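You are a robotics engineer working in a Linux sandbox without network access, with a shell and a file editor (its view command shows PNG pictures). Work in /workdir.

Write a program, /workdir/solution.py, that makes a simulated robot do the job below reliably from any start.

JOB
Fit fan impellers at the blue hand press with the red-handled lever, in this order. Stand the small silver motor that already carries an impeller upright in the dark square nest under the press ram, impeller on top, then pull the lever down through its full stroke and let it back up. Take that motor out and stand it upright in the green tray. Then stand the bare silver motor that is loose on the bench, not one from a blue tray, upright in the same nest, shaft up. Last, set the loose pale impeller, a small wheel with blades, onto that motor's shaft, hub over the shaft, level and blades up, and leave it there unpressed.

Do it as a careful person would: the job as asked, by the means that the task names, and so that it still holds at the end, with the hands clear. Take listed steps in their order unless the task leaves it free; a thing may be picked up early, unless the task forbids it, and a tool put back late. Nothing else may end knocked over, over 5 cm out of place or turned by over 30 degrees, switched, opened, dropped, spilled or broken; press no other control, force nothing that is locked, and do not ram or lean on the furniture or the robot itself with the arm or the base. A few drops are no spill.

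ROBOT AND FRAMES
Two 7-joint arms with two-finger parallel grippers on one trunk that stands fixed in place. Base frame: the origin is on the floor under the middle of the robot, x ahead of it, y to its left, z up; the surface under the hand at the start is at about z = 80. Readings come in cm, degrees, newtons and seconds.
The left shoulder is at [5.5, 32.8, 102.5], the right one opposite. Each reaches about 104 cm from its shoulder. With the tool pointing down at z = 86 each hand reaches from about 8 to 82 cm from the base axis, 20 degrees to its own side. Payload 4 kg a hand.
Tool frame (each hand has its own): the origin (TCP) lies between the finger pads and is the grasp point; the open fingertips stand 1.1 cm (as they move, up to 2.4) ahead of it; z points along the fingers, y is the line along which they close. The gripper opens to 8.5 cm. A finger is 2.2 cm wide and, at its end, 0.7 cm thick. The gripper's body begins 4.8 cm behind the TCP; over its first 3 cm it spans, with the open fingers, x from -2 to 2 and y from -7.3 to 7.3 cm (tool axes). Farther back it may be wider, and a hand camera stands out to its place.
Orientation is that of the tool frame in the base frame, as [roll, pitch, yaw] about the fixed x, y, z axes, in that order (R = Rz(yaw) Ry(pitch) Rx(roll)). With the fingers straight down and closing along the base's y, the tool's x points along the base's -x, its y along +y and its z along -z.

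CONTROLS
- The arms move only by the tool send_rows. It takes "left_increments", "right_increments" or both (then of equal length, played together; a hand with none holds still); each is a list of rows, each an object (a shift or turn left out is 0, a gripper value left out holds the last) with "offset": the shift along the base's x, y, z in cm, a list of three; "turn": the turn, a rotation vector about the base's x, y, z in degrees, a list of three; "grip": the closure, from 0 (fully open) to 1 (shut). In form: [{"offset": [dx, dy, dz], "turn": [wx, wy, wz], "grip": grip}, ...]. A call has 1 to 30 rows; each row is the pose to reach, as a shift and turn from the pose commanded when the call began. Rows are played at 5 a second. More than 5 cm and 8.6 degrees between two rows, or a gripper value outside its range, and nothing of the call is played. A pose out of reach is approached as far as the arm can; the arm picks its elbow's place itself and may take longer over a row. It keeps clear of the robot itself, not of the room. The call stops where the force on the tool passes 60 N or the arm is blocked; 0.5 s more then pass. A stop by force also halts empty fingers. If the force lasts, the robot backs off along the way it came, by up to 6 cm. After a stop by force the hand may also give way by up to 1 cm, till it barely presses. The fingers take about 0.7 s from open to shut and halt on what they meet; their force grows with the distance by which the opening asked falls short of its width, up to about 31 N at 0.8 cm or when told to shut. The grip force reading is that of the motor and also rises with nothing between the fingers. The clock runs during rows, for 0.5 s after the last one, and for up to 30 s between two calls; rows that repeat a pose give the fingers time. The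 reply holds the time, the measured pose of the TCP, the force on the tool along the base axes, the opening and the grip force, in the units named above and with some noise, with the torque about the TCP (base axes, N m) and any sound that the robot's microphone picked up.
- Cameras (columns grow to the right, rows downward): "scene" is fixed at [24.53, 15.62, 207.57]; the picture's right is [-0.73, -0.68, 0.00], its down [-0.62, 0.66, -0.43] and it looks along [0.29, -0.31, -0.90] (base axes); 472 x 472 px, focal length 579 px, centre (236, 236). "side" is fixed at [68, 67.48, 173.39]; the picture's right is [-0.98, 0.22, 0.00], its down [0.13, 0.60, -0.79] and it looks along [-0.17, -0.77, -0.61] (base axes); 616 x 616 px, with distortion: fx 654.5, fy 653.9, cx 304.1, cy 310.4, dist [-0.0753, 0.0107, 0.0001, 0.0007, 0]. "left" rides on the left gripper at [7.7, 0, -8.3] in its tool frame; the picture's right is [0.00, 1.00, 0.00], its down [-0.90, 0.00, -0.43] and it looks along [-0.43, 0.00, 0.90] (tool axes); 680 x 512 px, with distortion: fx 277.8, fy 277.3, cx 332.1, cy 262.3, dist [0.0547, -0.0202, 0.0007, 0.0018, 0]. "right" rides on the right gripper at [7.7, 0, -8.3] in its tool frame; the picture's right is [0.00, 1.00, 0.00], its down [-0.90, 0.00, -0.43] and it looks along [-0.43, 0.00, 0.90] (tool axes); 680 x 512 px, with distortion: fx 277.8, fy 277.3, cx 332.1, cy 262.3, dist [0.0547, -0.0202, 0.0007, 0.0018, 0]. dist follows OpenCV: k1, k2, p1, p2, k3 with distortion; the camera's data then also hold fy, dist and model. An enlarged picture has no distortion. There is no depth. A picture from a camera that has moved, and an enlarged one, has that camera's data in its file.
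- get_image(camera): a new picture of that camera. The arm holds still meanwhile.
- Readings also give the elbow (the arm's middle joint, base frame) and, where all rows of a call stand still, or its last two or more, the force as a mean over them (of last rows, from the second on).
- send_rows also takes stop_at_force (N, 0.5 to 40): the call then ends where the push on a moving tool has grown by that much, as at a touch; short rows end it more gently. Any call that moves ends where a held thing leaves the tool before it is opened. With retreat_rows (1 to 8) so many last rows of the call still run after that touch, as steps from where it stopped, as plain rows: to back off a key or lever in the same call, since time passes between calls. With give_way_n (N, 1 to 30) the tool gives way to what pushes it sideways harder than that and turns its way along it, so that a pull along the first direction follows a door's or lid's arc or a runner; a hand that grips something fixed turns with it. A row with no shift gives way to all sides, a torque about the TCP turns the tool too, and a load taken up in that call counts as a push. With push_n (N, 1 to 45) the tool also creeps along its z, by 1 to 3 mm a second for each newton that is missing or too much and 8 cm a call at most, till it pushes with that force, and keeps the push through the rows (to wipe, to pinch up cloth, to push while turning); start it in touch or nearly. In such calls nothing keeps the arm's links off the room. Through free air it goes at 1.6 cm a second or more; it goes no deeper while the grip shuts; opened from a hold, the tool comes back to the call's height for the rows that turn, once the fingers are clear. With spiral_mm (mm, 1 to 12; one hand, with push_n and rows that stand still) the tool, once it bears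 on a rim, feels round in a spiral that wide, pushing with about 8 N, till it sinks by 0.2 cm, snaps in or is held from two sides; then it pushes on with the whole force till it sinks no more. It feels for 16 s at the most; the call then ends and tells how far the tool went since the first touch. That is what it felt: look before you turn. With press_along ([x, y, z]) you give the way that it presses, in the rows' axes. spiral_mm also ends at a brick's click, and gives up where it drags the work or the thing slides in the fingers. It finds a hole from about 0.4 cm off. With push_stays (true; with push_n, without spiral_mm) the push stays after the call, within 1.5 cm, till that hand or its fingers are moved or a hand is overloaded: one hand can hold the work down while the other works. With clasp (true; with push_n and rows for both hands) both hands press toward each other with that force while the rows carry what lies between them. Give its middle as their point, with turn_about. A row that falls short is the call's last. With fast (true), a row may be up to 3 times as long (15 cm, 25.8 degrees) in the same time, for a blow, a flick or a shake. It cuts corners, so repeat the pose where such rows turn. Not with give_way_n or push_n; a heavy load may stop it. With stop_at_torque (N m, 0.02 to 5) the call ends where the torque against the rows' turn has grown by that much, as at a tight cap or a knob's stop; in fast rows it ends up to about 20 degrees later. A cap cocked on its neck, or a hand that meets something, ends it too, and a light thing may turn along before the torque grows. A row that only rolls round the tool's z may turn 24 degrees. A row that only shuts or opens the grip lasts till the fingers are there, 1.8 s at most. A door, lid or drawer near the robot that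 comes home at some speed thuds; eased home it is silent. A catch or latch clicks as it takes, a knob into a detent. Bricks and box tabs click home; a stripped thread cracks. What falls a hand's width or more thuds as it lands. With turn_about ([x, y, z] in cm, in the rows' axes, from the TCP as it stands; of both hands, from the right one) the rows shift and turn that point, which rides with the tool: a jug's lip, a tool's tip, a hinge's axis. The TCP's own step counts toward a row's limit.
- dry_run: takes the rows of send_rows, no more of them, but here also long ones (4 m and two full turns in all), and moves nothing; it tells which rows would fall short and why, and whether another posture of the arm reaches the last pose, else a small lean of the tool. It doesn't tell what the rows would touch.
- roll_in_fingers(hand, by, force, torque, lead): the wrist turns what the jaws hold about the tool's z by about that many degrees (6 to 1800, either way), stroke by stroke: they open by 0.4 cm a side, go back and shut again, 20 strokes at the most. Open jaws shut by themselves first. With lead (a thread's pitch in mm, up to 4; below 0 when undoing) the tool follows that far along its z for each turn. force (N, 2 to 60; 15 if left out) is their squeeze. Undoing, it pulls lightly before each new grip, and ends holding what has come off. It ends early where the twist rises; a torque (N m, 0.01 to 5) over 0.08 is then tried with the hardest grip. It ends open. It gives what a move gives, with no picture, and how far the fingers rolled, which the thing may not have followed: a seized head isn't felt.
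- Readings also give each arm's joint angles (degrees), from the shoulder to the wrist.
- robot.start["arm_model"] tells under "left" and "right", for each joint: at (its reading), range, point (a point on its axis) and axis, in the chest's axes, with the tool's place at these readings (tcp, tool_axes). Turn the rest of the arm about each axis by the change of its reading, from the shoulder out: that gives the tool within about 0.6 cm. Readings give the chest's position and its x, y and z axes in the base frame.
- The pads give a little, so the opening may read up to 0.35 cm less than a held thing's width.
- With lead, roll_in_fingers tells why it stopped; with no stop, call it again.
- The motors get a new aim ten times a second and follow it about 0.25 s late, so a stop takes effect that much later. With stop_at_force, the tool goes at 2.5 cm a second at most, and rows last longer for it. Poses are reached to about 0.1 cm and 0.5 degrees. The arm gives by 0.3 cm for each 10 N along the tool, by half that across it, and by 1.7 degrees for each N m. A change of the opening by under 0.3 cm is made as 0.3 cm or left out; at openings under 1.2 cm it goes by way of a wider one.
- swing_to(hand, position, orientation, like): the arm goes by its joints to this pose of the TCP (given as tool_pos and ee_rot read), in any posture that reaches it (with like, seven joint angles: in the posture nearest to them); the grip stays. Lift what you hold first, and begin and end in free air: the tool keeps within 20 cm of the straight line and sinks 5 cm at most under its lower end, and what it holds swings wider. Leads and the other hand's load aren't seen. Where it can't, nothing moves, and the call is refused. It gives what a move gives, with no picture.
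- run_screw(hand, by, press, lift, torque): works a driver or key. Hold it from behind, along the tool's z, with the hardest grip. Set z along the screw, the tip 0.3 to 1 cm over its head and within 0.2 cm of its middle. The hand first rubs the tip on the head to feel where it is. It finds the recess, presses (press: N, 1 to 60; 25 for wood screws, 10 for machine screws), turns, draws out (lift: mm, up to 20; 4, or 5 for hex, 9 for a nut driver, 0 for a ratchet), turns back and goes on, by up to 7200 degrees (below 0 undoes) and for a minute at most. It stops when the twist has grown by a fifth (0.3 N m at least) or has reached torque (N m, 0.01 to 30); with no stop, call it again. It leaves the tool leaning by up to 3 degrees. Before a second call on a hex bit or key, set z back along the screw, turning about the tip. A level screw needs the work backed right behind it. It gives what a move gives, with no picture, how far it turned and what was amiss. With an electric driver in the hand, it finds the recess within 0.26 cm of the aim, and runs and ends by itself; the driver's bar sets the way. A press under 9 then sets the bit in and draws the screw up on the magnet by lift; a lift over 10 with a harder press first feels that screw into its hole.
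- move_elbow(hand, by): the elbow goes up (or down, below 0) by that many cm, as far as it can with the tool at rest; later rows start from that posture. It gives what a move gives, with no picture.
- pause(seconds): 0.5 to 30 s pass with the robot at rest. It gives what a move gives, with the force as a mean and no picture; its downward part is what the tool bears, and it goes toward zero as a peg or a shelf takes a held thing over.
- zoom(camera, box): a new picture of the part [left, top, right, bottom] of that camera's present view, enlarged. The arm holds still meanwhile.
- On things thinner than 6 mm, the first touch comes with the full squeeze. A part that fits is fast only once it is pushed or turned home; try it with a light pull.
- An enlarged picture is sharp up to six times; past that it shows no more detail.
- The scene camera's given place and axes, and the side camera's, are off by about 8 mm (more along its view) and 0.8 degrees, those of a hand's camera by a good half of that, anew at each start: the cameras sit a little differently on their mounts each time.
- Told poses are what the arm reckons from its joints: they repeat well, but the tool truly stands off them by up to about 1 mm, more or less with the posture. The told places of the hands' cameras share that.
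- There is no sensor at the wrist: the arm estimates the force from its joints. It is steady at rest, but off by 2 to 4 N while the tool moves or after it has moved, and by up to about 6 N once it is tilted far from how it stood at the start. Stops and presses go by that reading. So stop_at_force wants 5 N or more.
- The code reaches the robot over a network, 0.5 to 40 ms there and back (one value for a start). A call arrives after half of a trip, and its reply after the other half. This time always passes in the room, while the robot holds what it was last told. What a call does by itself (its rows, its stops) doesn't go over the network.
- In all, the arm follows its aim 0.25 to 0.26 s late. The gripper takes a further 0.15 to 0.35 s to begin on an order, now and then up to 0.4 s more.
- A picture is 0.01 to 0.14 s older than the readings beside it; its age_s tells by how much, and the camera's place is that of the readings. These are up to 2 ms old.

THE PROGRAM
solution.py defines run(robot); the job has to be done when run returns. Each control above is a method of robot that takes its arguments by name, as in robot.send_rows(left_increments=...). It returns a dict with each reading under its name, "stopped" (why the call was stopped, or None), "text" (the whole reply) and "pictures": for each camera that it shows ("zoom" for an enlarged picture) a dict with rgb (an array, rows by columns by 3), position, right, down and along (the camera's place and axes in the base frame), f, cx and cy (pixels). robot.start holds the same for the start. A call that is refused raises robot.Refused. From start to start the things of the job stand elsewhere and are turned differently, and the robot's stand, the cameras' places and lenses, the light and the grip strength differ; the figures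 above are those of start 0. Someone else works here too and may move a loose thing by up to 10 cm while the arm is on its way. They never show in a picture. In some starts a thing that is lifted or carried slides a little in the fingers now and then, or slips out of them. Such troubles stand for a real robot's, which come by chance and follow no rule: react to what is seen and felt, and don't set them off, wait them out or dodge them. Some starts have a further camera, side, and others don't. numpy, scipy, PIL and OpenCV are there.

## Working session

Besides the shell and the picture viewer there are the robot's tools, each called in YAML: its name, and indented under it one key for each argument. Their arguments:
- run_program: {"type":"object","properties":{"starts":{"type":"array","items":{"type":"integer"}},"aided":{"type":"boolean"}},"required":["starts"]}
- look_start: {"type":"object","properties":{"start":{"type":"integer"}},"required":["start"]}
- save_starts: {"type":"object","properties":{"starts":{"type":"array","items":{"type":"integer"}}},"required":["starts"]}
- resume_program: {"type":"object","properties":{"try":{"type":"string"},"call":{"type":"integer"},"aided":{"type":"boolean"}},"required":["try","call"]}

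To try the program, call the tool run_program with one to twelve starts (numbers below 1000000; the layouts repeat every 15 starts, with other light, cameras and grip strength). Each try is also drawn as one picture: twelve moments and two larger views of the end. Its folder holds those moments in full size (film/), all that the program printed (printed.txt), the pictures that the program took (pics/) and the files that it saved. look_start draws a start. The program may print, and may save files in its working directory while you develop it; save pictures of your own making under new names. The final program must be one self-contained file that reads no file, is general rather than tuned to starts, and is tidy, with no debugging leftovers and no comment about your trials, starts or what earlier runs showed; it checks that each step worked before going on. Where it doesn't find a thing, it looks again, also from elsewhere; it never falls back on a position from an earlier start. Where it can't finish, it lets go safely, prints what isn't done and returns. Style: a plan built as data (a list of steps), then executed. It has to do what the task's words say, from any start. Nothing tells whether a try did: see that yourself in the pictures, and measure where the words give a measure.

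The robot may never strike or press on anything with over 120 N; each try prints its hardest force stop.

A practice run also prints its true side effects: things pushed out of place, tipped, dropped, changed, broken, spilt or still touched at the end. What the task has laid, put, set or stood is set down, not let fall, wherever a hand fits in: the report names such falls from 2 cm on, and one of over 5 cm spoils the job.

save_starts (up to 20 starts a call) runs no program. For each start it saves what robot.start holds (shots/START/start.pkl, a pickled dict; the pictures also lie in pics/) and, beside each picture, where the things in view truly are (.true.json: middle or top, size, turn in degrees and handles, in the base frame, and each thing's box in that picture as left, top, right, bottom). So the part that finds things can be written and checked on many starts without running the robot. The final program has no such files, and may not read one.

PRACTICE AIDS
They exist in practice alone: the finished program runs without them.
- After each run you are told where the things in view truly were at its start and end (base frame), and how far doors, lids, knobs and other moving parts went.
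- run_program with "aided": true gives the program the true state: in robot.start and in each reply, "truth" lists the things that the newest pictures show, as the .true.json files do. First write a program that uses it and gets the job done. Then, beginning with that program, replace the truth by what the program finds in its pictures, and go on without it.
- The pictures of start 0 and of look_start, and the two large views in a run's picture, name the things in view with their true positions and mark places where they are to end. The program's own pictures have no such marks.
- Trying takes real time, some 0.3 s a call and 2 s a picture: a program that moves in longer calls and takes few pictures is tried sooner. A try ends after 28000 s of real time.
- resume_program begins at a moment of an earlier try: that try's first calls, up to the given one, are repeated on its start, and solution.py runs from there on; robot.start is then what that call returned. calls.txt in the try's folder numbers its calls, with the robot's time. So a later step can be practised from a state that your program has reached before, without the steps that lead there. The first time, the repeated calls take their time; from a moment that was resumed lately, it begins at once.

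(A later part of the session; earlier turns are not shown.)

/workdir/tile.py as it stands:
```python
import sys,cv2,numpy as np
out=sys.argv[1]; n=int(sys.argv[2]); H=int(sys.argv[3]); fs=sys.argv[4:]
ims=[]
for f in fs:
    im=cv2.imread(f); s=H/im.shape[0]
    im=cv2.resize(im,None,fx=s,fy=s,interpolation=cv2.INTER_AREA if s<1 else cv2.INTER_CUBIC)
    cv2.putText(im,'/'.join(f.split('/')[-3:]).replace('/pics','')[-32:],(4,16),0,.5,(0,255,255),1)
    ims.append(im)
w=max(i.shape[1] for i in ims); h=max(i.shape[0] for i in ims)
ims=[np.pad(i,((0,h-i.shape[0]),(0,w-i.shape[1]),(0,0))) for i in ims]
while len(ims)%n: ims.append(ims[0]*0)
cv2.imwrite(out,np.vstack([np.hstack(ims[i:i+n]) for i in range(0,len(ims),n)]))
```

run_program:
  starts: [0,3,8,9,12,13,29]
  aided: true

```text
start 0: the program ran to its end; ended at 172 s after 113 calls; force stops 0; side effects: none; picture: runs/018_start0/film.png
truly, at the start (base frame, cm): motor with loose impeller middle [56.9, 0.5, 82.6], turned 3.0 degrees; arbor press nest top [68.0, 3.0, 83.8], turned -90.0 degrees; arbor press lever middle [74.5, -3.0, 116.3], turned to -0.0 degrees (shut 0.0, open 100.0); passed tray top [49.2, -45.5, 80.4], turned -92.0 degrees; untested small motor middle [47.2, -18.0, 82.6], turned 145.0 degrees; unchecked impeller middle [40.6, -13.8, 80.8], turned 82.0 degrees; motor tester ram middle [70.0, -30.0, 103.9], slid to 0.0 (shut 0.0, open 8.5); passed tray middle [49.2, -45.5, 81.5], turned -92.0 degrees; motor tester power switch middle [67.5, -42.7, 84.8], turned to 0.0 degrees (shut 0.0, open 70.0); arbor press ram middle [68.0, 3.0, 106.5], slid to -0.0 (shut 0.0, open 6.0); motor tester start button middle [68.1, -48.0, 84.5], slid to -0.0 (shut 0.0, open 0.4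)
truly, at the end (base frame, cm): motor with loose impeller middle [50.6, -51.1, 83.0], turned -76.0 degrees; arbor press nest top [68.0, 3.0, 83.8], turned -90.0 degrees; arbor press lever middle [74.5, -3.0, 116.3], turned to -0.0 degrees (shut 0.0, open 100.0); passed tray top [49.2, -45.5, 80.4], turned -92.0 degrees; untested small motor middle [68.1, 3.1, 86.4], turned -115.0 degrees; unchecked impeller middle [56.2, 0.6, 80.8], turned 145.0 degrees; arbor press ram middle [68.0, 3.0, 106.5], slid to 0.0 (shut 0.0, open 6.0); motor bench tools drawer middle [42.0, -23.0, 69.0], slid to 0.0 (shut 0.0, open 35.2); motor tester ram middle [70.0, -30.0, 103.9], slid to 0.0 (shut 0.0, open 8.5); motor reject tray middle [40.0, -68.3, 82.5], turned 0.0 degrees
truly, parts that move: arbor press lever turns from 0 (shut) to 100 (open) degrees: -0 at the start, -0 to 100 on the way, -0 at the end; motor tester ram slides from 0 (shut) to 85 (open) mm: 0 at the start, 0 to 0 on the way, 0 at the end; motor tester power switch turns from 0 (shut) to 70 (open) degrees: 0 at the start, 0 to 0 on the way, 0 at the end; arbor press ram slides from 0 (shut) to 60 (open) mm: -0 at the start, -0 to 60 on the way, 0 at the end; motor tester start button slides from 0 (shut) to 4 (open) mm: -0 at the start, -0 to -0 on the way, -0 at the end; impeller balancer power switch turns from 0 (shut) to 70 (open) degrees: 0 at the start, 0 to 0 on the way, 0 at the end; impeller slides from 0 (shut) to 5 (open) mm: 0 at the start, 0 to 5 on the way, 5 at the end; motor bench tools drawer slides from 0 (shut) to 352 (open) mm: 0 at the start, 0 to 0 on the way, 0 at the end
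A ok  54.2 -15 [33, 26, -26, 56, -34, -73, -55] [56, 58, 7, 130, 23, 87, 3]
   >> 75.8 ['heard: thud']
lever ok (105, np.float64(100.8), 24) 91.0 -60 [-3, 20, 7, 69, -21, -84, -86] [39, 43, 16, 134, 82, -50, 73]
tray ok  125.3 -78 [-3, 24, -35, 48, -53, -77, -64] [48, 79, 13, 109, 81, -14, 29]
B ok  153.6 -10 [15, 47, -25, 50, -36, -76, -48] [47, 72, -15, 129, 110, -14, 29]
TROUBLE the arm was stopped: stopped in row 25 (left hand): the held thing left the tool; the commanded pose is now the measured one 171.8 [ 58.1   1.5  88.2 -12.3] [ 33.9  47.6 -16.5 124.3 -38.7 -65.5  16.2]
   MOVED impeller [ 40.6 -13.8  80. ] [56.2  0.6 80. ] 0 after

start 3: the program ran to its end; ended at 165 s after 109 calls; force stops 0; side effects: none; picture: runs/018_start3/film.png
truly, at the start (base frame, cm): motor with loose impeller middle [51.6, 8.8, 82.6], turned -58.0 degrees; arbor press nest top [68.0, 8.0, 83.8], turned -90.0 degrees; arbor press lever middle [74.5, 2.0, 116.3], turned to -0.0 degrees (shut 0.0, open 100.0); passed tray top [39.9, -24.6, 80.4], turned -136.0 degrees; untested small motor middle [44.6, 20.5, 82.6], turned 142.0 degrees; unchecked impeller middle [45.3, -3.3, 80.8], turned 5.0 degrees; passed tray middle [39.9, -24.6, 81.5], turned -136.0 degrees; motor tester ram middle [70.0, -25.0, 103.9], slid to 0.0 (shut 0.0, open 8.5); motor reject tray middle [40.0, -51.1, 82.5], turned 0.0 degrees; impeller middle [51.6, 8.8, 85.5], slid to 0.0 (shut 0.0, open 0.5); arbor press ram middle [68.0, 8.0, 106.5], slid to -0.0 (shut 0.0, open 6.0); motor tester power switch middle [67.5, -37.7, 84.8], turned to 0.0 degrees (shut 0.0, open 70.0); motor tester start button middle [68.1, -43.0, 84.5], slid to -0.0 (shut 0.0, open 0.4)
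truly, at the end (base frame, cm): motor with loose impeller middle [39.1, -29.8, 83.0], turned -154.0 degrees; arbor press nest top [68.0, 8.0, 83.8], turned -90.0 degrees; arbor press lever middle [74.5, 2.0, 116.3], turned to -0.0 degrees (shut 0.0, open 100.0); passed tray top [39.9, -24.6, 80.4], turned -136.0 degrees; untested small motor middle [68.0, 7.9, 86.4], turned 102.0 degrees; unchecked impeller middle [49.6, 0.2, 80.8], turned 20.0 degrees; motor bench tools drawer middle [42.0, -18.0, 69.0], slid to 0.0 (shut 0.0, open 35.2); passed tray middle [39.9, -24.6, 81.5], turned -136.0 degrees; arbor press ram middle [68.0, 8.0, 106.5], slid to 0.0 (shut 0.0, open 6.0); impeller middle [39.1, -29.8, 85.4], slid to 0.5 (shut 0.0, open 0.5); motor tester ram middle [70.0, -25.0, 103.9], slid to 0.0 (shut 0.0, open 8.5); motor reject tray middle [40.0, -51.1, 82.5], turned 0.0 degrees; to check tray middle [38.0, -76.1, 81.5], turned -90.0 degrees; motor tester power switch middle [67.5, -37.7, 84.8], turned to 0.0 degrees (shut 0.0, open 70.0)
truly, parts that move: arbor press lever turns from 0 (shut) to 100 (open) degrees: -0 at the start, -0 to 100 on the way, -0 at the end; motor tester ram slides from 0 (shut) to 85 (open) mm: 0 at the start, 0 to 0 on the way, 0 at the end; impeller slides from 0 (shut) to 5 (open) mm: 0 at the start, 0 to 5 on the way, 5 at the end; arbor press ram slides from 0 (shut) to 60 (open) mm: -0 at the start, -0 to 60 on the way, 0 at the end; motor tester power switch turns from 0 (shut) to 70 (open) degrees: 0 at the start, 0 to 0 on the way, 0 at the end; motor tester start button slides from 0 (shut) to 4 (open) mm: -0 at the start, -0 to -0 on the way, -0 at the end; impeller balancer power switch turns from 0 (shut) to 70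 (open) degrees: 0 at the start, 0 to 0 on the way, 0 at the end; motor bench tools drawer slides from 0 (shut) to 352 (open) mm: 0 at the start, 0 to 0 on the way, 0 at the end
A ok  55.4 15 [33, 26, -25, 56, -95, -71, -55] [64, 59, 8, 113, 22, 87, 29]
   >> 78.3 ['heard: thud']
lever ok (105, np.float64(100.3), 27) 95.3 -60 [2, 21, 8, 71, -76, -94, -89] [50, 47, 32, 136, 78, -53, 68]
tray ok  123.3 -108 [2, 28, -3, 84, -2, -90, -68] [37, 65, 31, 123, 88, -54, -6]
B ok  151.0 10 [36, 46, -3, 86, -117, -74, -40] [64, 58, 15, 115, 88, -47, 22]
TROUBLE the arm was stopped: stopped in row 11 (left hand): the held thing left the tool; the commanded pose is now the measured one 164.9 [ 51.2   1.8  83.7 -51.3] [ 21.8  53.7   4.8 135.4  32.2 -75.7   1.4]
   MOVED impeller [45.3 -3.3 80. ] [49.6  0.2 80. ] 0 after

start 8: the program ran to its end; ended at 58 s after 42 calls; force stops 0; side effects: rotor tipped; picture: runs/018_start8/film.png
truly, at the start (base frame, cm): motor with loose impeller middle [56.9, 25.3, 82.6], turned 25.0 degrees; arbor press nest top [78.0, 8.0, 83.8], turned -90.0 degrees; arbor press lever middle [84.5, 2.0, 116.3], turned to -0.0 degrees (shut 0.0, open 100.0); passed tray top [45.7, -22.9, 80.4], turned 111.0 degrees; untested small motor middle [66.0, -7.3, 82.6], turned -16.0 degrees; unchecked impeller middle [49.9, -2.2, 80.8], turned -107.0 degrees; impeller middle [56.9, 25.3, 85.5], slid to 0.0 (shut 0.0, open 0.5); passed tray middle [45.7, -22.9, 81.5], turned 111.0 degrees; motor reject tray middle [50.0, -45.7, 82.5], turned 0.0 degrees; motor tester ram middle [80.0, -25.0, 103.9], slid to 0.0 (shut 0.0, open 8.5)
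truly, at the end (base frame, cm): motor with loose impeller middle [79.4, 9.3, 85.6], turned -42.0 degrees; arbor press nest top [78.0, 8.0, 83.8], turned -90.0 degrees; arbor press lever middle [84.5, 2.0, 116.3], turned to -0.0 degrees (shut 0.0, open 100.0); passed tray top [45.7, -22.9, 80.4], turned 111.0 degrees; untested small motor middle [66.0, -7.3, 82.6], turned -16.0 degrees; unchecked impeller middle [49.9, -2.2, 80.8], turned -107.0 degrees; impeller middle [82.0, 10.2, 86.1], slid to 0.0 (shut 0.0, open 0.5); arbor press ram middle [78.0, 8.0, 106.5], slid to -0.0 (shut 0.0, open 6.0); motor tester ram middle [80.0, -25.0, 103.9], slid to 0.0 (shut 0.0, open 8.5)
truly, parts that move: arbor press lever turns from 0 (shut) to 100 (open) degrees: -0 at the start, -0 to -0 on the way, -0 at the end; impeller slides from 0 (shut) to 5 (open) mm: 0 at the start, 0 to 0 on the way, 0 at the end; motor tester ram slides from 0 (shut) to 85 (open) mm: 0 at the start, 0 to 0 on the way, 0 at the end; arbor press ram slides from 0 (shut) to 60 (open) mm: -0 at the start, -0 to -0 on the way, -0 at the end; motor bench tools drawer slides from 0 (shut) to 352 (open) mm: 0 at the start, 0 to 0 on the way, 0 at the end; motor tester power switch turns from 0 (shut) to 70 (open) degrees: 0 at the start, 0 to 0 on the way, 0 at the end; motor tester start button slides from 0 (shut) to 4 (open) mm: -0 at the start, -0 to -0 on the way, -0 at the end
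   SLID motor with the loose impeller [-1.13 -0.05 -1.13] 31.99999999999999
   SLID motor with the loose impeller [-1.15 -0.04 -1.16] 31.99999999999999
   SLID motor with the loose impeller [-1.11 -0.01 -1.13] 31.99999999999999
   SLID motor with the loose impeller [-1.14 -0.02 -1.12] 31.99999999999999
   MOVED motor with the loose impeller [78.   8.  83.8] [76.9  8.6 85.1] 80 wide
TROUBLE the motor with the loose impeller does not sit right 58.0 [77.9  8.  95.2 15. ] [ 41.   51.7   7.8  85.4 -78.1 -45.2  43.3]

start 9: the program ran to its end; ended at 170 s after 119 calls; force stops 0; side effects: none; picture: runs/018_start9/film.png
truly, at the start (base frame, cm): motor with loose impeller middle [65.9, 39.8, 82.6], turned 89.0 degrees; arbor press nest top [73.0, 23.0, 83.8], turned -90.0 degrees; arbor press lever middle [79.5, 17.0, 116.3], turned to -0.0 degrees (shut 0.0, open 100.0); passed tray top [58.1, -25.7, 80.4], turned -22.0 degrees; untested small motor middle [58.6, 11.6, 82.6], turned 174.0 degrees; unchecked impeller middle [48.7, 13.7, 80.8], turned 11.0 degrees; motor reject tray middle [45.0, -50.3, 82.5], turned 0.0 degrees; arbor press ram middle [73.0, 23.0, 106.5], slid to -0.0 (shut 0.0, open 6.0); passed tray middle [58.1, -25.7, 81.5], turned -22.0 degrees; impeller middle [65.9, 39.8, 85.5], slid to 0.0 (shut 0.0, open 0.5); impeller balancer power switch middle [56.5, -56.0, 84.0], turned to 0.0 degrees (shut 0.0, open 70.0)
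truly, at the end (base frame, cm): motor with loose impeller middle [62.6, -29.3, 83.0], turned 71.0 degrees; arbor press nest top [73.0, 23.0, 83.8], turned -90.0 degrees; arbor press lever middle [79.5, 17.0, 116.3], turned to -0.0 degrees (shut 0.0, open 100.0); passed tray top [58.1, -25.7, 80.4], turned -22.0 degrees; untested small motor middle [73.1, 23.0, 86.4], turned 125.0 degrees; unchecked impeller middle [73.1, 22.9, 89.9], turned -19.0 degrees; arbor press ram middle [73.0, 23.0, 106.5], slid to 0.0 (shut 0.0, open 6.0); motor tester ram middle [75.0, -10.0, 103.9], slid to 0.0 (shut 0.0, open 8.5); motor bench tools drawer middle [47.0, -3.0, 69.0], slid to 0.0 (shut 0.0, open 35.2); to check tray middle [43.0, -75.3, 81.5], turned -90.0 degrees; motor reject tray middle [45.0, -50.3, 82.5], turned 0.0 degrees
truly, parts that move: arbor press lever turns from 0 (shut) to 100 (open) degrees: -0 at the start, -0 to 100 on the way, -0 at the end; arbor press ram slides from 0 (shut) to 60 (open) mm: -0 at the start, -0 to 60 on the way, 0 at the end; impeller slides from 0 (shut) to 5 (open) mm: 0 at the start, 0 to 5 on the way, 5 at the end; impeller balancer power switch turns from 0 (shut) to 70 (open) degrees: 0 at the start, 0 to 0 on the way, 0 at the end; motor tester ram slides from 0 (shut) to 85 (open) mm: 0 at the start, 0 to 0 on the way, 0 at the end; motor bench tools drawer slides from 0 (shut) to 352 (open) mm: 0 at the start, 0 to 0 on the way, 0 at the end; motor tester power switch turns from 0 (shut) to 70 (open) degrees: 0 at the start, 0 to 0 on the way, 0 at the end; motor tester start button slides from 0 (shut) to 4 (open) mm: -0 at the start, -0 to -0 on the way, -0 at the end
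A ok  56.8 -15 [-17, 26, -25, 56, 13, -80, -54] [57, 59, 14, 128, 44, 86, -6]
   >> 78.0 ['heard: thud']
lever ok (105, np.float64(100.7), 30) 92.8 -55 [-23, 23, 5, 62, 15, -91, -91] [7, 42, 16, 128, 85, -54, 69]
tray ok  120.5 -34 [-23, 34, -5, 75, -39, -90, -71] [53, 66, 14, 120, 85, -37, 26]
B ok  146.3 10 [31, 44, -4, 68, -121, -90, -2] [53, 70, 15, 116, -34, -37, 43]
I ok  169.0 4 [29, 38, 6, 114, -106, -65, -4] [67, 57, 17, 128, -21, -40, 20]
clear ok  170.4 4 [34, 30, 16, 128, -30, -49, -3] [40, 38, 17, 137, -24, -48, 0]

start 12: the program ran to its end; ended at 178 s after 117 calls; force stops 0; side effects: none; picture: runs/018_start12/film.png
truly, at the start (base frame, cm): motor with loose impeller middle [48.7, 25.9, 82.6], turned 24.0 degrees; arbor press nest top [68.0, 13.0, 83.8], turned -90.0 degrees; arbor press lever middle [74.5, 7.0, 116.3], turned to -0.0 degrees (shut 0.0, open 100.0); passed tray top [41.3, -24.1, 80.4], turned -95.0 degrees; untested small motor middle [51.1, 32.9, 82.6], turned -143.0 degrees; unchecked impeller middle [41.4, -5.9, 80.8], turned -26.0 degrees; impeller middle [48.7, 25.9, 85.5], slid to 0.0 (shut 0.0, open 0.5); passed tray middle [41.3, -24.1, 81.5], turned -95.0 degrees; motor reject tray middle [40.0, -46.2, 82.5], turned 0.0 degrees; motor tester ram middle [70.0, -20.0, 103.9], slid to 0.0 (shut 0.0, open 8.5); arbor press ram middle [68.0, 13.0, 106.5], slid to -0.0 (shut 0.0, open 6.0); motor tester power switch middle [67.5, -32.7, 84.8], turned to 0.0 degrees (shut 0.0, open 70.0); motor tester start button middle [68.1, -38.0, 84.5], slid to -0.0 (shut 0.0, open 0.4)
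truly, at the end (base frame, cm): motor with loose impeller middle [44.0, -28.5, 83.0], turned -48.0 degrees; arbor press nest top [68.0, 13.0, 83.8], turned -90.0 degrees; arbor press lever middle [74.5, 7.0, 116.3], turned to -0.0 degrees (shut 0.0, open 100.0); passed tray top [41.3, -24.1, 80.4], turned -95.0 degrees; untested small motor middle [68.0, 13.0, 86.4], turned -107.0 degrees; unchecked impeller middle [68.0, 13.0, 89.9], turned 45.0 degrees; arbor press ram middle [68.0, 13.0, 106.5], slid to 0.0 (shut 0.0, open 6.0); motor tester ram middle [70.0, -20.0, 103.9], slid to 0.0 (shut 0.0, open 8.5); to check tray middle [38.0, -71.2, 81.5], turned -90.0 degrees; motor bench tools drawer middle [42.0, -13.0, 69.0], slid to 0.0 (shut 0.0, open 35.2); motor reject tray middle [40.0, -46.2, 82.5], turned 0.0 degrees; passed tray middle [41.3, -24.1, 81.5], turned -95.0 degrees
truly, parts that move: arbor press lever turns from 0 (shut) to 100 (open) degrees: -0 at the start, -0 to 100 on the way, -0 at the end; impeller slides from 0 (shut) to 5 (open) mm: 0 at the start, 0 to 5 on the way, 5 at the end; motor tester ram slides from 0 (shut) to 85 (open) mm: 0 at the start, 0 to 0 on the way, 0 at the end; arbor press ram slides from 0 (shut) to 60 (open) mm: -0 at the start, -0 to 60 on the way, 0 at the end; motor tester power switch turns from 0 (shut) to 70 (open) degrees: 0 at the start, 0 to 0 on the way, 0 at the end; motor tester start button slides from 0 (shut) to 4 (open) mm: -0 at the start, -0 to -0 on the way, -0 at the end; impeller balancer power switch turns from 0 (shut) to 70 (open) degrees: 0 at the start, 0 to 0 on the way, 0 at the end; motor bench tools drawer slides from 0 (shut) to 352 (open) mm: 0 at the start, 0 to 0 on the way, 0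 at the end
A ok  58.7 15 [33, 27, -25, 56, -96, -68, -55] [57, 58, 11, 129, 22, 86, 20]
   >> 81.5 ['heard: thud']
lever ok (105, np.float64(100.7), 31) 96.2 -59 [-6, 20, 11, 72, -66, -97, -88] [48, 45, 29, 136, 81, -51, 70]
tray ok  124.6 -64 [-6, 29, 0, 86, -3, -94, -68] [55, 59, 28, 126, 81, -52, -3]
B ok  148.9 -10 [-23, 41, 0, 112, -17, -93, -4] [54, 62, 28, 132, 86, -52, 5]
I ok  176.7 -8 [14, 36, -6, 122, -24, -65, -3] [28, 56, 1, 134, 63, -49, 9]
clear ok  178.1 -8 [28, 28, -4, 134, -30, -60, 6] [32, 36, -3, 143, -24, -58, 6]

start 13: the program ran to its end; ended at 51 s after 35 calls; force stops 0; side effects: rotor tipped; picture: runs/018_start13/film.png
truly, at the start (base frame, cm): motor with loose impeller middle [69.9, 17.5, 82.6], turned 60.0 degrees; arbor press nest top [78.0, 18.0, 83.8], turned -90.0 degrees; arbor press lever middle [84.5, 12.0, 116.3], turned to -0.0 degrees (shut 0.0, open 100.0); passed tray top [46.5, -20.0, 80.4], turned -168.0 degrees; untested small motor middle [63.2, 6.7, 82.6], turned -164.0 degrees; unchecked impeller middle [54.9, 1.1, 80.8], turned 97.0 degrees; motor reject tray middle [50.0, -41.2, 82.5], turned 0.0 degrees; passed tray middle [46.5, -20.0, 81.5], turned -168.0 degrees; arbor press ram middle [78.0, 18.0, 106.5], slid to -0.0 (shut 0.0, open 6.0)
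truly, at the end (base frame, cm): motor with loose impeller middle [80.6, 19.5, 85.7], turned 105.0 degrees; arbor press nest top [78.0, 18.0, 83.8], turned -90.0 degrees; arbor press lever middle [84.5, 12.0, 116.3], turned to -0.0 degrees (shut 0.0, open 100.0); passed tray top [46.5, -20.0, 80.4], turned -168.0 degrees; untested small motor middle [63.2, 6.7, 82.6], turned -164.0 degrees; unchecked impeller middle [54.9, 1.1, 80.8], turned 97.0 degrees; arbor press ram middle [78.0, 18.0, 106.5], slid to -0.0 (shut 0.0, open 6.0); impeller middle [83.3, 20.2, 85.7], slid to 0.0 (shut 0.0, open 0.5); motor tester ram middle [80.0, -15.0, 103.9], slid to 0.0 (shut 0.0, open 8.5); motor bench tools drawer middle [52.0, -8.0, 69.0], slid to 0.0 (shut 0.0, open 35.2)
truly, parts that move: arbor press lever turns from 0 (shut) to 100 (open) degrees: -0 at the start, -0 to -0 on the way, -0 at the end; arbor press ram slides from 0 (shut) to 60 (open) mm: -0 at the start, -0 to -0 on the way, -0 at the end; impeller balancer power switch turns from 0 (shut) to 70 (open) degrees: 0 at the start, 0 to 0 on the way, 0 at the end; impeller slides from 0 (shut) to 5 (open) mm: 0 at the start, 0 to 0 on the way, 0 at the end; motor tester ram slides from 0 (shut) to 85 (open) mm: 0 at the start, 0 to 0 on the way, 0 at the end; motor bench tools drawer slides from 0 (shut) to 352 (open) mm: 0 at the start, 0 to 0 on the way, 0 at the end; motor tester power switch turns from 0 (shut) to 70 (open) degrees: 0 at the start, 0 to 0 on the way, 0 at the end; motor tester start button slides from 0 (shut) to 4 (open) mm: -0 at the start, -0 to -0 on the way, -0 at the end
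   SLID motor with the loose impeller [ 0.01 -0.06 -1.6 ] 20.00000000000001
   MOVED motor with the loose impeller [78.  18.  83.8] [78.  19.5 85.7] 90 wide
TROUBLE the motor with the loose impeller does not sit right 51.0 [76.6 18.  95.3  0.1] [ 29.1  43.3  13.7 108.  -23.3 -39.3   2.9]

start 29: the program ran to its end; ended at 176 s after 120 calls; force stops 0; side effects: none; picture: runs/018_start29/film.png
truly, at the start (base frame, cm): motor with loose impeller middle [66.6, 20.7, 82.6], turned -122.0 degrees; arbor press nest top [83.0, 13.0, 83.8], turned -90.0 degrees; arbor press lever middle [89.5, 7.0, 116.3], turned to -0.0 degrees (shut 0.0, open 100.0); passed tray top [57.6, -26.4, 80.4], turned 14.0 degrees; untested small motor middle [54.6, 21.7, 82.6], turned 120.0 degrees; unchecked impeller middle [54.6, -9.0, 80.8], turned 91.0 degrees; passed tray middle [57.6, -26.4, 81.5], turned 14.0 degrees; motor reject tray middle [58.4, -52.0, 82.5], turned 0.0 degrees; impeller middle [66.6, 20.7, 85.5], slid to 0.0 (shut 0.0, open 0.5)
truly, at the end (base frame, cm): motor with loose impeller middle [66.3, -27.5, 83.0], turned -155.0 degrees; arbor press nest top [83.0, 13.0, 83.8], turned -90.0 degrees; arbor press lever middle [89.5, 7.0, 116.3], turned to -0.0 degrees (shut 0.0, open 100.0); passed tray top [57.6, -26.4, 80.4], turned 14.0 degrees; untested small motor middle [83.1, 13.0, 86.4], turned 99.0 degrees; unchecked impeller middle [83.1, 13.1, 89.9], turned 91.0 degrees; arbor press ram middle [83.0, 13.0, 106.5], slid to 0.0 (shut 0.0, open 6.0); motor tester ram middle [85.0, -20.0, 103.9], slid to 0.0 (shut 0.0, open 8.5); motor bench tools drawer middle [57.0, -13.0, 69.0], slid to 0.0 (shut 0.0, open 35.2); impeller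 middle [66.3, -27.5, 85.4], slid to 0.5 (shut 0.0, open 0.5); passed tray middle [57.6, -26.4, 81.5], turned 14.0 degrees
truly, parts that move: arbor press lever turns from 0 (shut) to 100 (open) degrees: -0 at the start, -0 to 99.9 on the way, -0 at the end; impeller slides from 0 (shut) to 5 (open) mm: 0 at the start, 0 to 5 on the way, 5 at the end; arbor press ram slides from 0 (shut) to 60 (open) mm: -0 at the start, -0 to 59.9 on the way, 0 at the end; motor bench tools drawer slides from 0 (shut) to 352 (open) mm: 0 at the start, 0 to 0 on the way, 0 at the end; motor tester ram slides from 0 (shut) to 85 (open) mm: 0 at the start, 0 to 0 on the way, 0 at the end; motor tester power switch turns from 0 (shut) to 70 (open) degrees: 0 at the start, 0 to 0 on the way, 0 at the end; motor tester start button slides from 0 (shut) to 4 (open) mm: -0 at the start, -0 to -0 on the way, -0 at the end; impeller balancer power switch turns from 0 (shut) to 70 (open) degrees: 0 at the start, 0 to 0 on the way, 0 at the end
A ok  55.0 15 [33, 26, -26, 57, -108, -70, -55] [56, 65, 14, 86, 23, 86, 40]
   >> 77.7 ['heard: thud']
lever ok (105, np.float64(100.8), 21) 93.9 -35 [2, 21, 8, 56, -72, -78, -84] [38, 55, 36, 126, 72, -31, 61]
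tray ok  121.5 -12 [2, 22, 9, 64, -88, -50, -56] [68, 72, 16, 97, 64, -36, 52]
   SLID bare motor [-0.47  0.04 -1.72] 0.9999999999999002
   SLID bare motor [-0.41  0.03 -1.67] 0.9999999999999002
   SLID bare motor [-0.41  0.04 -1.66] 0.9999999999999002
   SLID bare motor [-0.47 -0.02 -1.68] 0.9999999999999002
B ok  146.5 10 [44, 48, 14, 66, -88, -55, -14] [67, 65, 33, 131, -54, -23, 52]
I ok  174.9 0 [37, 46, 22, 88, -85, -42, -4] [80, 60, 33, 105, -25, -22, 26]
clear ok  176.2 0 [42, 39, 26, 105, -30, -32, -4] [49, 46, 28, 115, -26, -30, -1]
```

```bash
cd /workdir; ls runs/018_start8/pics runs/018_start13/pics | grep png | tr '\n' ' '; sed -n 18,42p runs/018_start13/calls.txt | tr '\n' ';'; python3 tile.py v/t.png 3 450 $(ls runs/018_start8/pics/*.png | tail -4 | head -3) $(ls runs/018_start13/pics/*.png | tail -7 | head -6)
```

```text
000_left.png 000_right.png 000_scene.png 000_side.png 001_zoom.png 011_left.png 013_left.png 014_scene.png 025_left.png 026_zoom.png 027_scene.png 033_zoom.png 038_left.png 039_zoom.png 040_scene.png 041_left.png 042_scene.png 000_left.png 000_right.png 000_scene.png 000_side.png 001_zoom.png 011_left.png 013_left.png 014_scene.png 025_left.png 026_zoom.png 027_scene.png 033_zoom.png 036_zoom.png 038_zoom.png 040_zoom.png 046_left.png 047_zoom.png 048_scene.png 049_left.png 050_scene.png 18 36.0 s send_rows;19 37.2 s send_rows;20 37.2 s get_image;21 37.2 s zoom;22 37.3 s get_image;23 38.0 s send_rows;24 41.1 s send_rows;25 42.7 s send_rows;26 45.5 s send_rows;27 45.5 s zoom;28 47.3 s send_rows;29 49.0 s send_rows;30 51.0 s send_rows;31 51.0 s get_image;32 51.0 s zoom;33 51.1 s get_image;34 51.1 s get_image;35 51.1 s get_image;
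```

View /workdir/v/t.png

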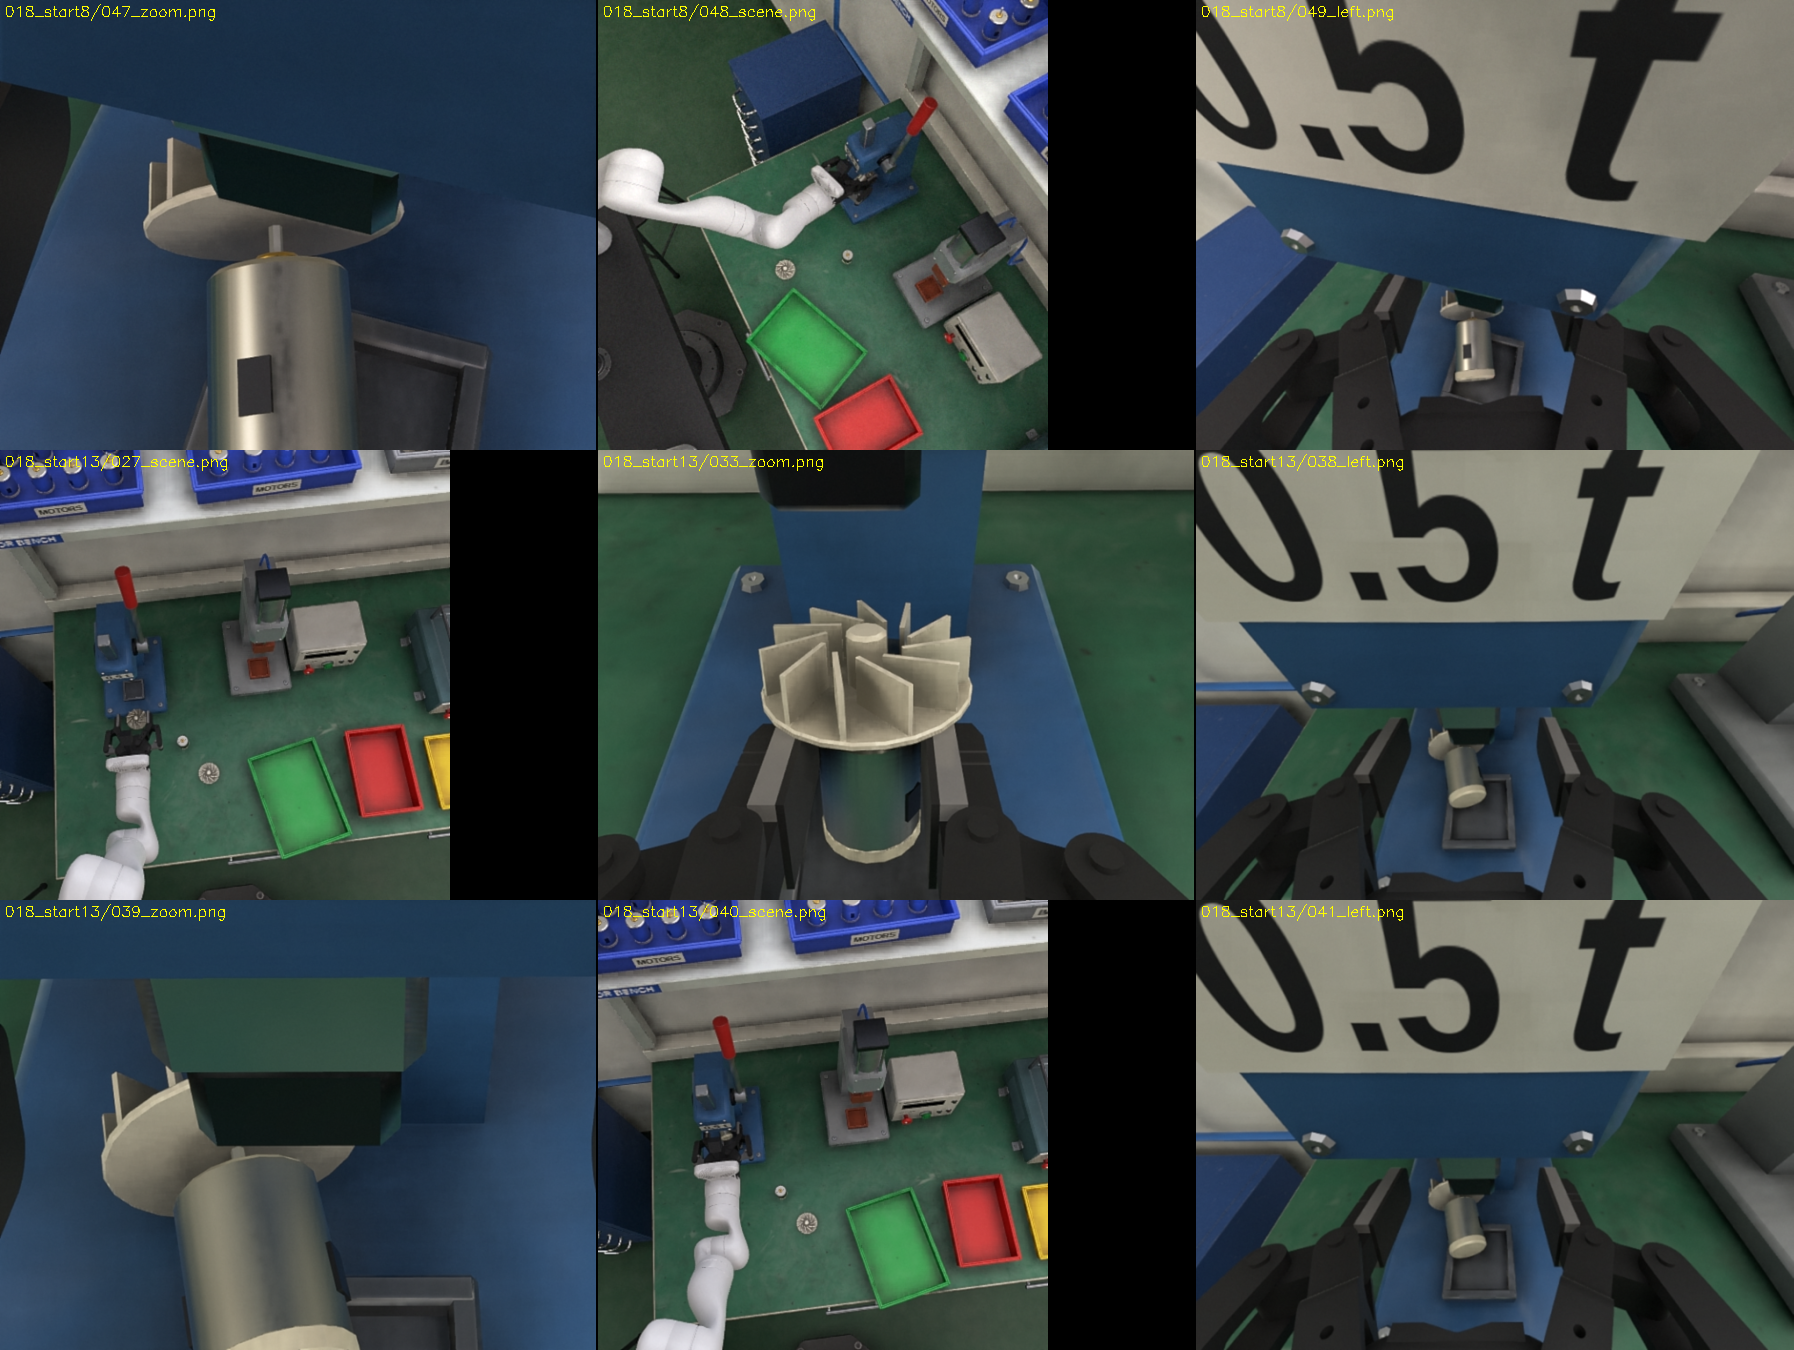

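```bash
cd /workdir; ls; wc -l src/*.py dev/*.py; cat src/p0_head.py src/p1_arm.py
```

```text
dev
mk_aided.sh
mont.py
pics
runs
shots
solution.py
src
start0
summ.py
tile.py
v
   65 src/p0_head.py
  145 src/p1_arm.py
   90 src/p2_parts.py
  116 src/p4_plan.py
  308 src/p5_job.py
   16 dev/aided_run.py
   55 dev/aided_scene.py
   84 dev/base.py
   28 dev/e1.py
   28 dev/e2.py
   20 dev/e3.py
   20 dev/e4.py
   14 dev/e5.py
   31 dev/e6.py
   13 dev/e7.py
   25 dev/e8.py
   14 dev/k1.py
   18 dev/k2.py
    9 dev/t_arm.py
   14 dev/t_lever.py
   18 dev/t_plan.py
   16 dev/u.py
 1147 total
"""Fit fan impellers at the hand press.

The left arm does the work with its fingers nearly level, so that the hand fits under the press
head; the right arm stands aside. Things are found by colour and then measured by fitting their
edges. Lengths are in cm, angles in degrees and forces in N, all in the base frame.
"""
from dataclasses import dataclass

import cv2
import numpy as np
from scipy import ndimage, optimize, spatial
from scipy.spatial.transform import Rotation

UP = np.array([0.0, 0.0, 1.0])


class Trouble(Exception):
    """Something did not go as planned; the step may be tried again after a new look."""


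def unit(vector):
    return vector / np.linalg.norm(vector, axis=-1, keepdims=True)


def turn(vector):
    """Rotation matrix of a rotation vector."""
    return Rotation.from_rotvec(vector, degrees=True).as_matrix()


def turn_between(first, second):
    """Rotation vector that takes the first set of axes to the second."""
    return Rotation.from_matrix(second @ first.T).as_rotvec(degrees=True)


def heading(yaw):
    return np.array([np.cos(np.radians(yaw)), np.sin(np.radians(yaw)), 0.0])


def pointing(yaw, tilt):
    """The direction that is raised by tilt from straight down, toward the heading."""
    yaw, tilt = np.broadcast_arrays(np.radians(yaw), np.radians(tilt))
    return np.stack([np.sin(tilt) * np.cos(yaw), np.sin(tilt) * np.sin(yaw), -np.cos(tilt)], -1)


def tool_axes(yaw, tilt):
    """The tool's axes with the fingers pointing that way and the camera on top."""
    x, z = pointing(yaw, tilt + 90), pointing(yaw, tilt)
    return np.column_stack([x, np.cross(z, x), z])


def spaced(low, high, step):
    """Even steps of at most that size, both ends included."""
    return np.linspace(low, high, int(np.ceil(abs(high - low) / step - 1e-9)) + 1)


def grid(*axes):
    """Every combination of the values, one to a row."""
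    return np.stack(np.meshgrid(*axes, indexing="ij"), -1).reshape(-1, len(axes)).astype(float)


def ring(radius, height, count):
    angle = np.linspace(0, 2 * np.pi, count, endpoint=False)
    return np.column_stack([radius * np.cos(angle), radius * np.sin(angle), np.full(count, height)])


# ---------------------------------------------------------------------------------------- the arm

FULL_OPENING = 8.5
STEEP = 45  # a hand tilted by less than this works from above
UPPER_ARM, FOREARM, WRIST_TO_TCP = 42.1, 31.4, 31.0


class Arm:
    """One arm: moves that are checked against the readings, and its kinematics."""

    def __init__(self, robot, side):
        self.robot, self.side, self.reply = robot, side, robot.start
        model = robot.start["arm_model"][side]
        chest, origin = np.array(robot.start["chest axes"]).T, np.array(robot.start["chest position"])
        self.model_angles, self.limits = np.array(model["at"]), np.array(model["range"])
        self.model_points = np.array(model["point"]) @ chest.T + origin
        self.model_axes = unit(np.array(model["axis"]) @ chest.T)
        self.model_tool = chest @ model["tcp"] + origin, chest @ np.array(model["tool_axes"]).T
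        self.shoulder = self.model_points[1]

    def reading(self, name):
        return np.array(self.reply[f"{self.side}_{name}"], float)

    @property
    def position(self):
        return self.reading("tool_pos")

    @property
    def axes(self):
        return Rotation.from_euler("xyz", self.reading("ee_rot"), degrees=True).as_matrix()

    @property
    def yaw(self):
        """The hand's heading, counted from the direction in which the arm reaches out."""
        closing, line = self.axes[:, 1], self.position - self.shoulder
        outward = np.degrees(np.arctan2(line[1], line[0]))
        return outward + (np.degrees(np.arctan2(closing[0], -closing[1])) - outward + 180) % 360 - 180

    @property
    def tilt(self):
        return np.degrees(np.arctan2(self.axes[2, 0], -self.axes[2, 2]))

    @property
    def opening(self):
        return float(self.reading("grip_width"))

    def forward(self, angles):
        """Position and axes of the tool at these joint angles."""
        axes, shift = np.eye(3), np.zeros(3)
        for point, axis, angle in zip(self.model_points, self.model_axes, angles - self.model_angles):
            joint = turn(axis * angle)
            shift, axes = shift + axes @ (point - joint @ point), axes @ joint
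        return axes @ self.model_tool[0] + shift, axes @ self.model_tool[1]

    def posture(self, pose, tilt):
        """Joint angles for a pose, elbow on top; the wrist bends down for a steep hand, else up."""
        position, axes = pose[:3], tool_axes(pose[3], tilt)

        def error(angles):
            reached, reached_axes = self.forward(angles)
            return np.r_[reached - position, 0.5 * turn_between(reached_axes, axes), 0.1 * angles[2]]

        wrist = position - WRIST_TO_TCP * axes[:, 2] - self.shoulder
        guess = [-np.degrees(np.arctan2(wrist[1], wrist[0])), 40, 0, 100, 0, 60 if tilt < STEEP else -60, 0]
        result = optimize.least_squares(error, guess, bounds=(self.limits[:, 0] + 4, self.limits[:, 1] - 4))
        if result.cost > 0.01:
            raise Trouble("no posture reaches the pose")
        return result.x

    def elbow_on_top(self, wrists):
        """The highest elbow for these wrist places, where all joints have the most room."""
        line = wrists - self.shoulder
        span = np.linalg.norm(line, axis=-1, keepdims=True)
        line = line / span
        along = (UPPER_ARM ** 2 - FOREARM ** 2 + span ** 2) / (2 * span)
        across = np.sqrt(np.maximum(UPPER_ARM ** 2 - along ** 2, 0))
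        return self.shoulder + along * line + across * unit(UP - line[..., 2:] * line)

    def slack(self, positions, yaw, tilt):
        """About how many cm these tool poses keep from the arm's limits and from a straight wrist."""
        wrists = positions - WRIST_TO_TCP * pointing(yaw, tilt)
        line = wrists - self.shoulder
        span = np.linalg.norm(line, axis=-1)
        forearm = unit(wrists - self.elbow_on_top(wrists))
        bend = np.degrees(np.arccos(np.clip(np.sum(forearm * pointing(yaw, tilt), -1), -1, 1)))
        twist = np.abs(yaw - np.degrees(np.arctan2(line[..., 1], line[..., 0])))
        return np.minimum.reduce([span - 27, 70.5 - span, wrists[..., 0] - 19,
                                  (bend - 13) / 2, (105 - bend) / 2, (140 - twist) / 4])

    def swing(self, angles):
        """Go along the straight line in joint space, in hops short enough to be predictable."""
        start = self.reading("joint angles")
        for part in spaced(0, 1, 36 / max(np.abs(angles - start).max(), 36))[1:]:
            like = start + part * (angles - start)
            position, axes = self.forward(like)
            orientation = Rotation.from_matrix(axes).as_euler("xyz", degrees=True)
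            self.reply = self.robot.swing_to(hand=self.side, position=position.tolist(),
                                             orientation=orientation.tolist(), like=like.tolist())
            if self.reply["stopped"]:
                raise Trouble(f"the {self.side} arm was stopped: {self.reply['stopped']}")

    def raise_elbow(self):
        top = self.elbow_on_top(self.position - WRIST_TO_TCP * self.axes[:, 2])
        sunk = top[2] - self.reading("elbow")[2]
        if sunk > 3:
            self.reply = self.robot.move_elbow(hand=self.side, by=float(sunk - 0.5))

    def send(self, poses, origin=None, **options):
        """One call of rows; origin is the commanded pose, where a load bends the arm off it."""
        position, axes = origin or (self.position, self.axes)
        rows = [{"offset": (p - position).tolist(), "turn": turn_between(axes, a).tolist()} for p, a in poses]
        self.reply = self.robot.send_rows(**{f"{self.side}_increments": rows}, **options)
        return self.reply["stopped"]

    def follow(self, waypoints, step):
        """Go through the waypoints in free air, at most step cm to a row."""
        poses = [(self.position, self.axes)]
        for position, axes in waypoints:
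            last, last_axes = poses[-1]
            rotation = turn_between(last_axes, axes)
            rows = max(np.linalg.norm(position - last) / step, np.linalg.norm(rotation) / min(3 * step, 7), 1)
            poses += [(last + t * (position - last), turn(t * rotation) @ last_axes)
                      for t in spaced(0, 1, 1 / rows)[1:]]
        for first in range(1, len(poses), 30):
            if first > 1:
                self.raise_elbow()
            part = poses[first:first + 30]
            if self.send(part):
                raise Trouble(f"the arm was stopped: {self.reply['stopped']}")
            if np.linalg.norm(self.position - part[-1][0]) > 0.7:
                raise Trouble("the arm fell short of its aim")

    def shift(self, offset, step=2.0):
        self.follow([(self.position + offset, self.axes)], step)

    def lower_to_touch(self, depth):
        """Sink slowly until the held thing bears on something; tells whether it did."""
        rows = [(self.position - d * UP, self.axes) for d in spaced(0, depth, max(0.1, depth / 29))[1:]]
        return bool(self.send(rows, stop_at_force=5))

    def set_opening(self, width):
        rows = [{"grip": float(np.clip(1 - width / FULL_OPENING, 0, 1))}]
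        self.reply = self.robot.send_rows(**{f"{self.side}_increments": rows})
```

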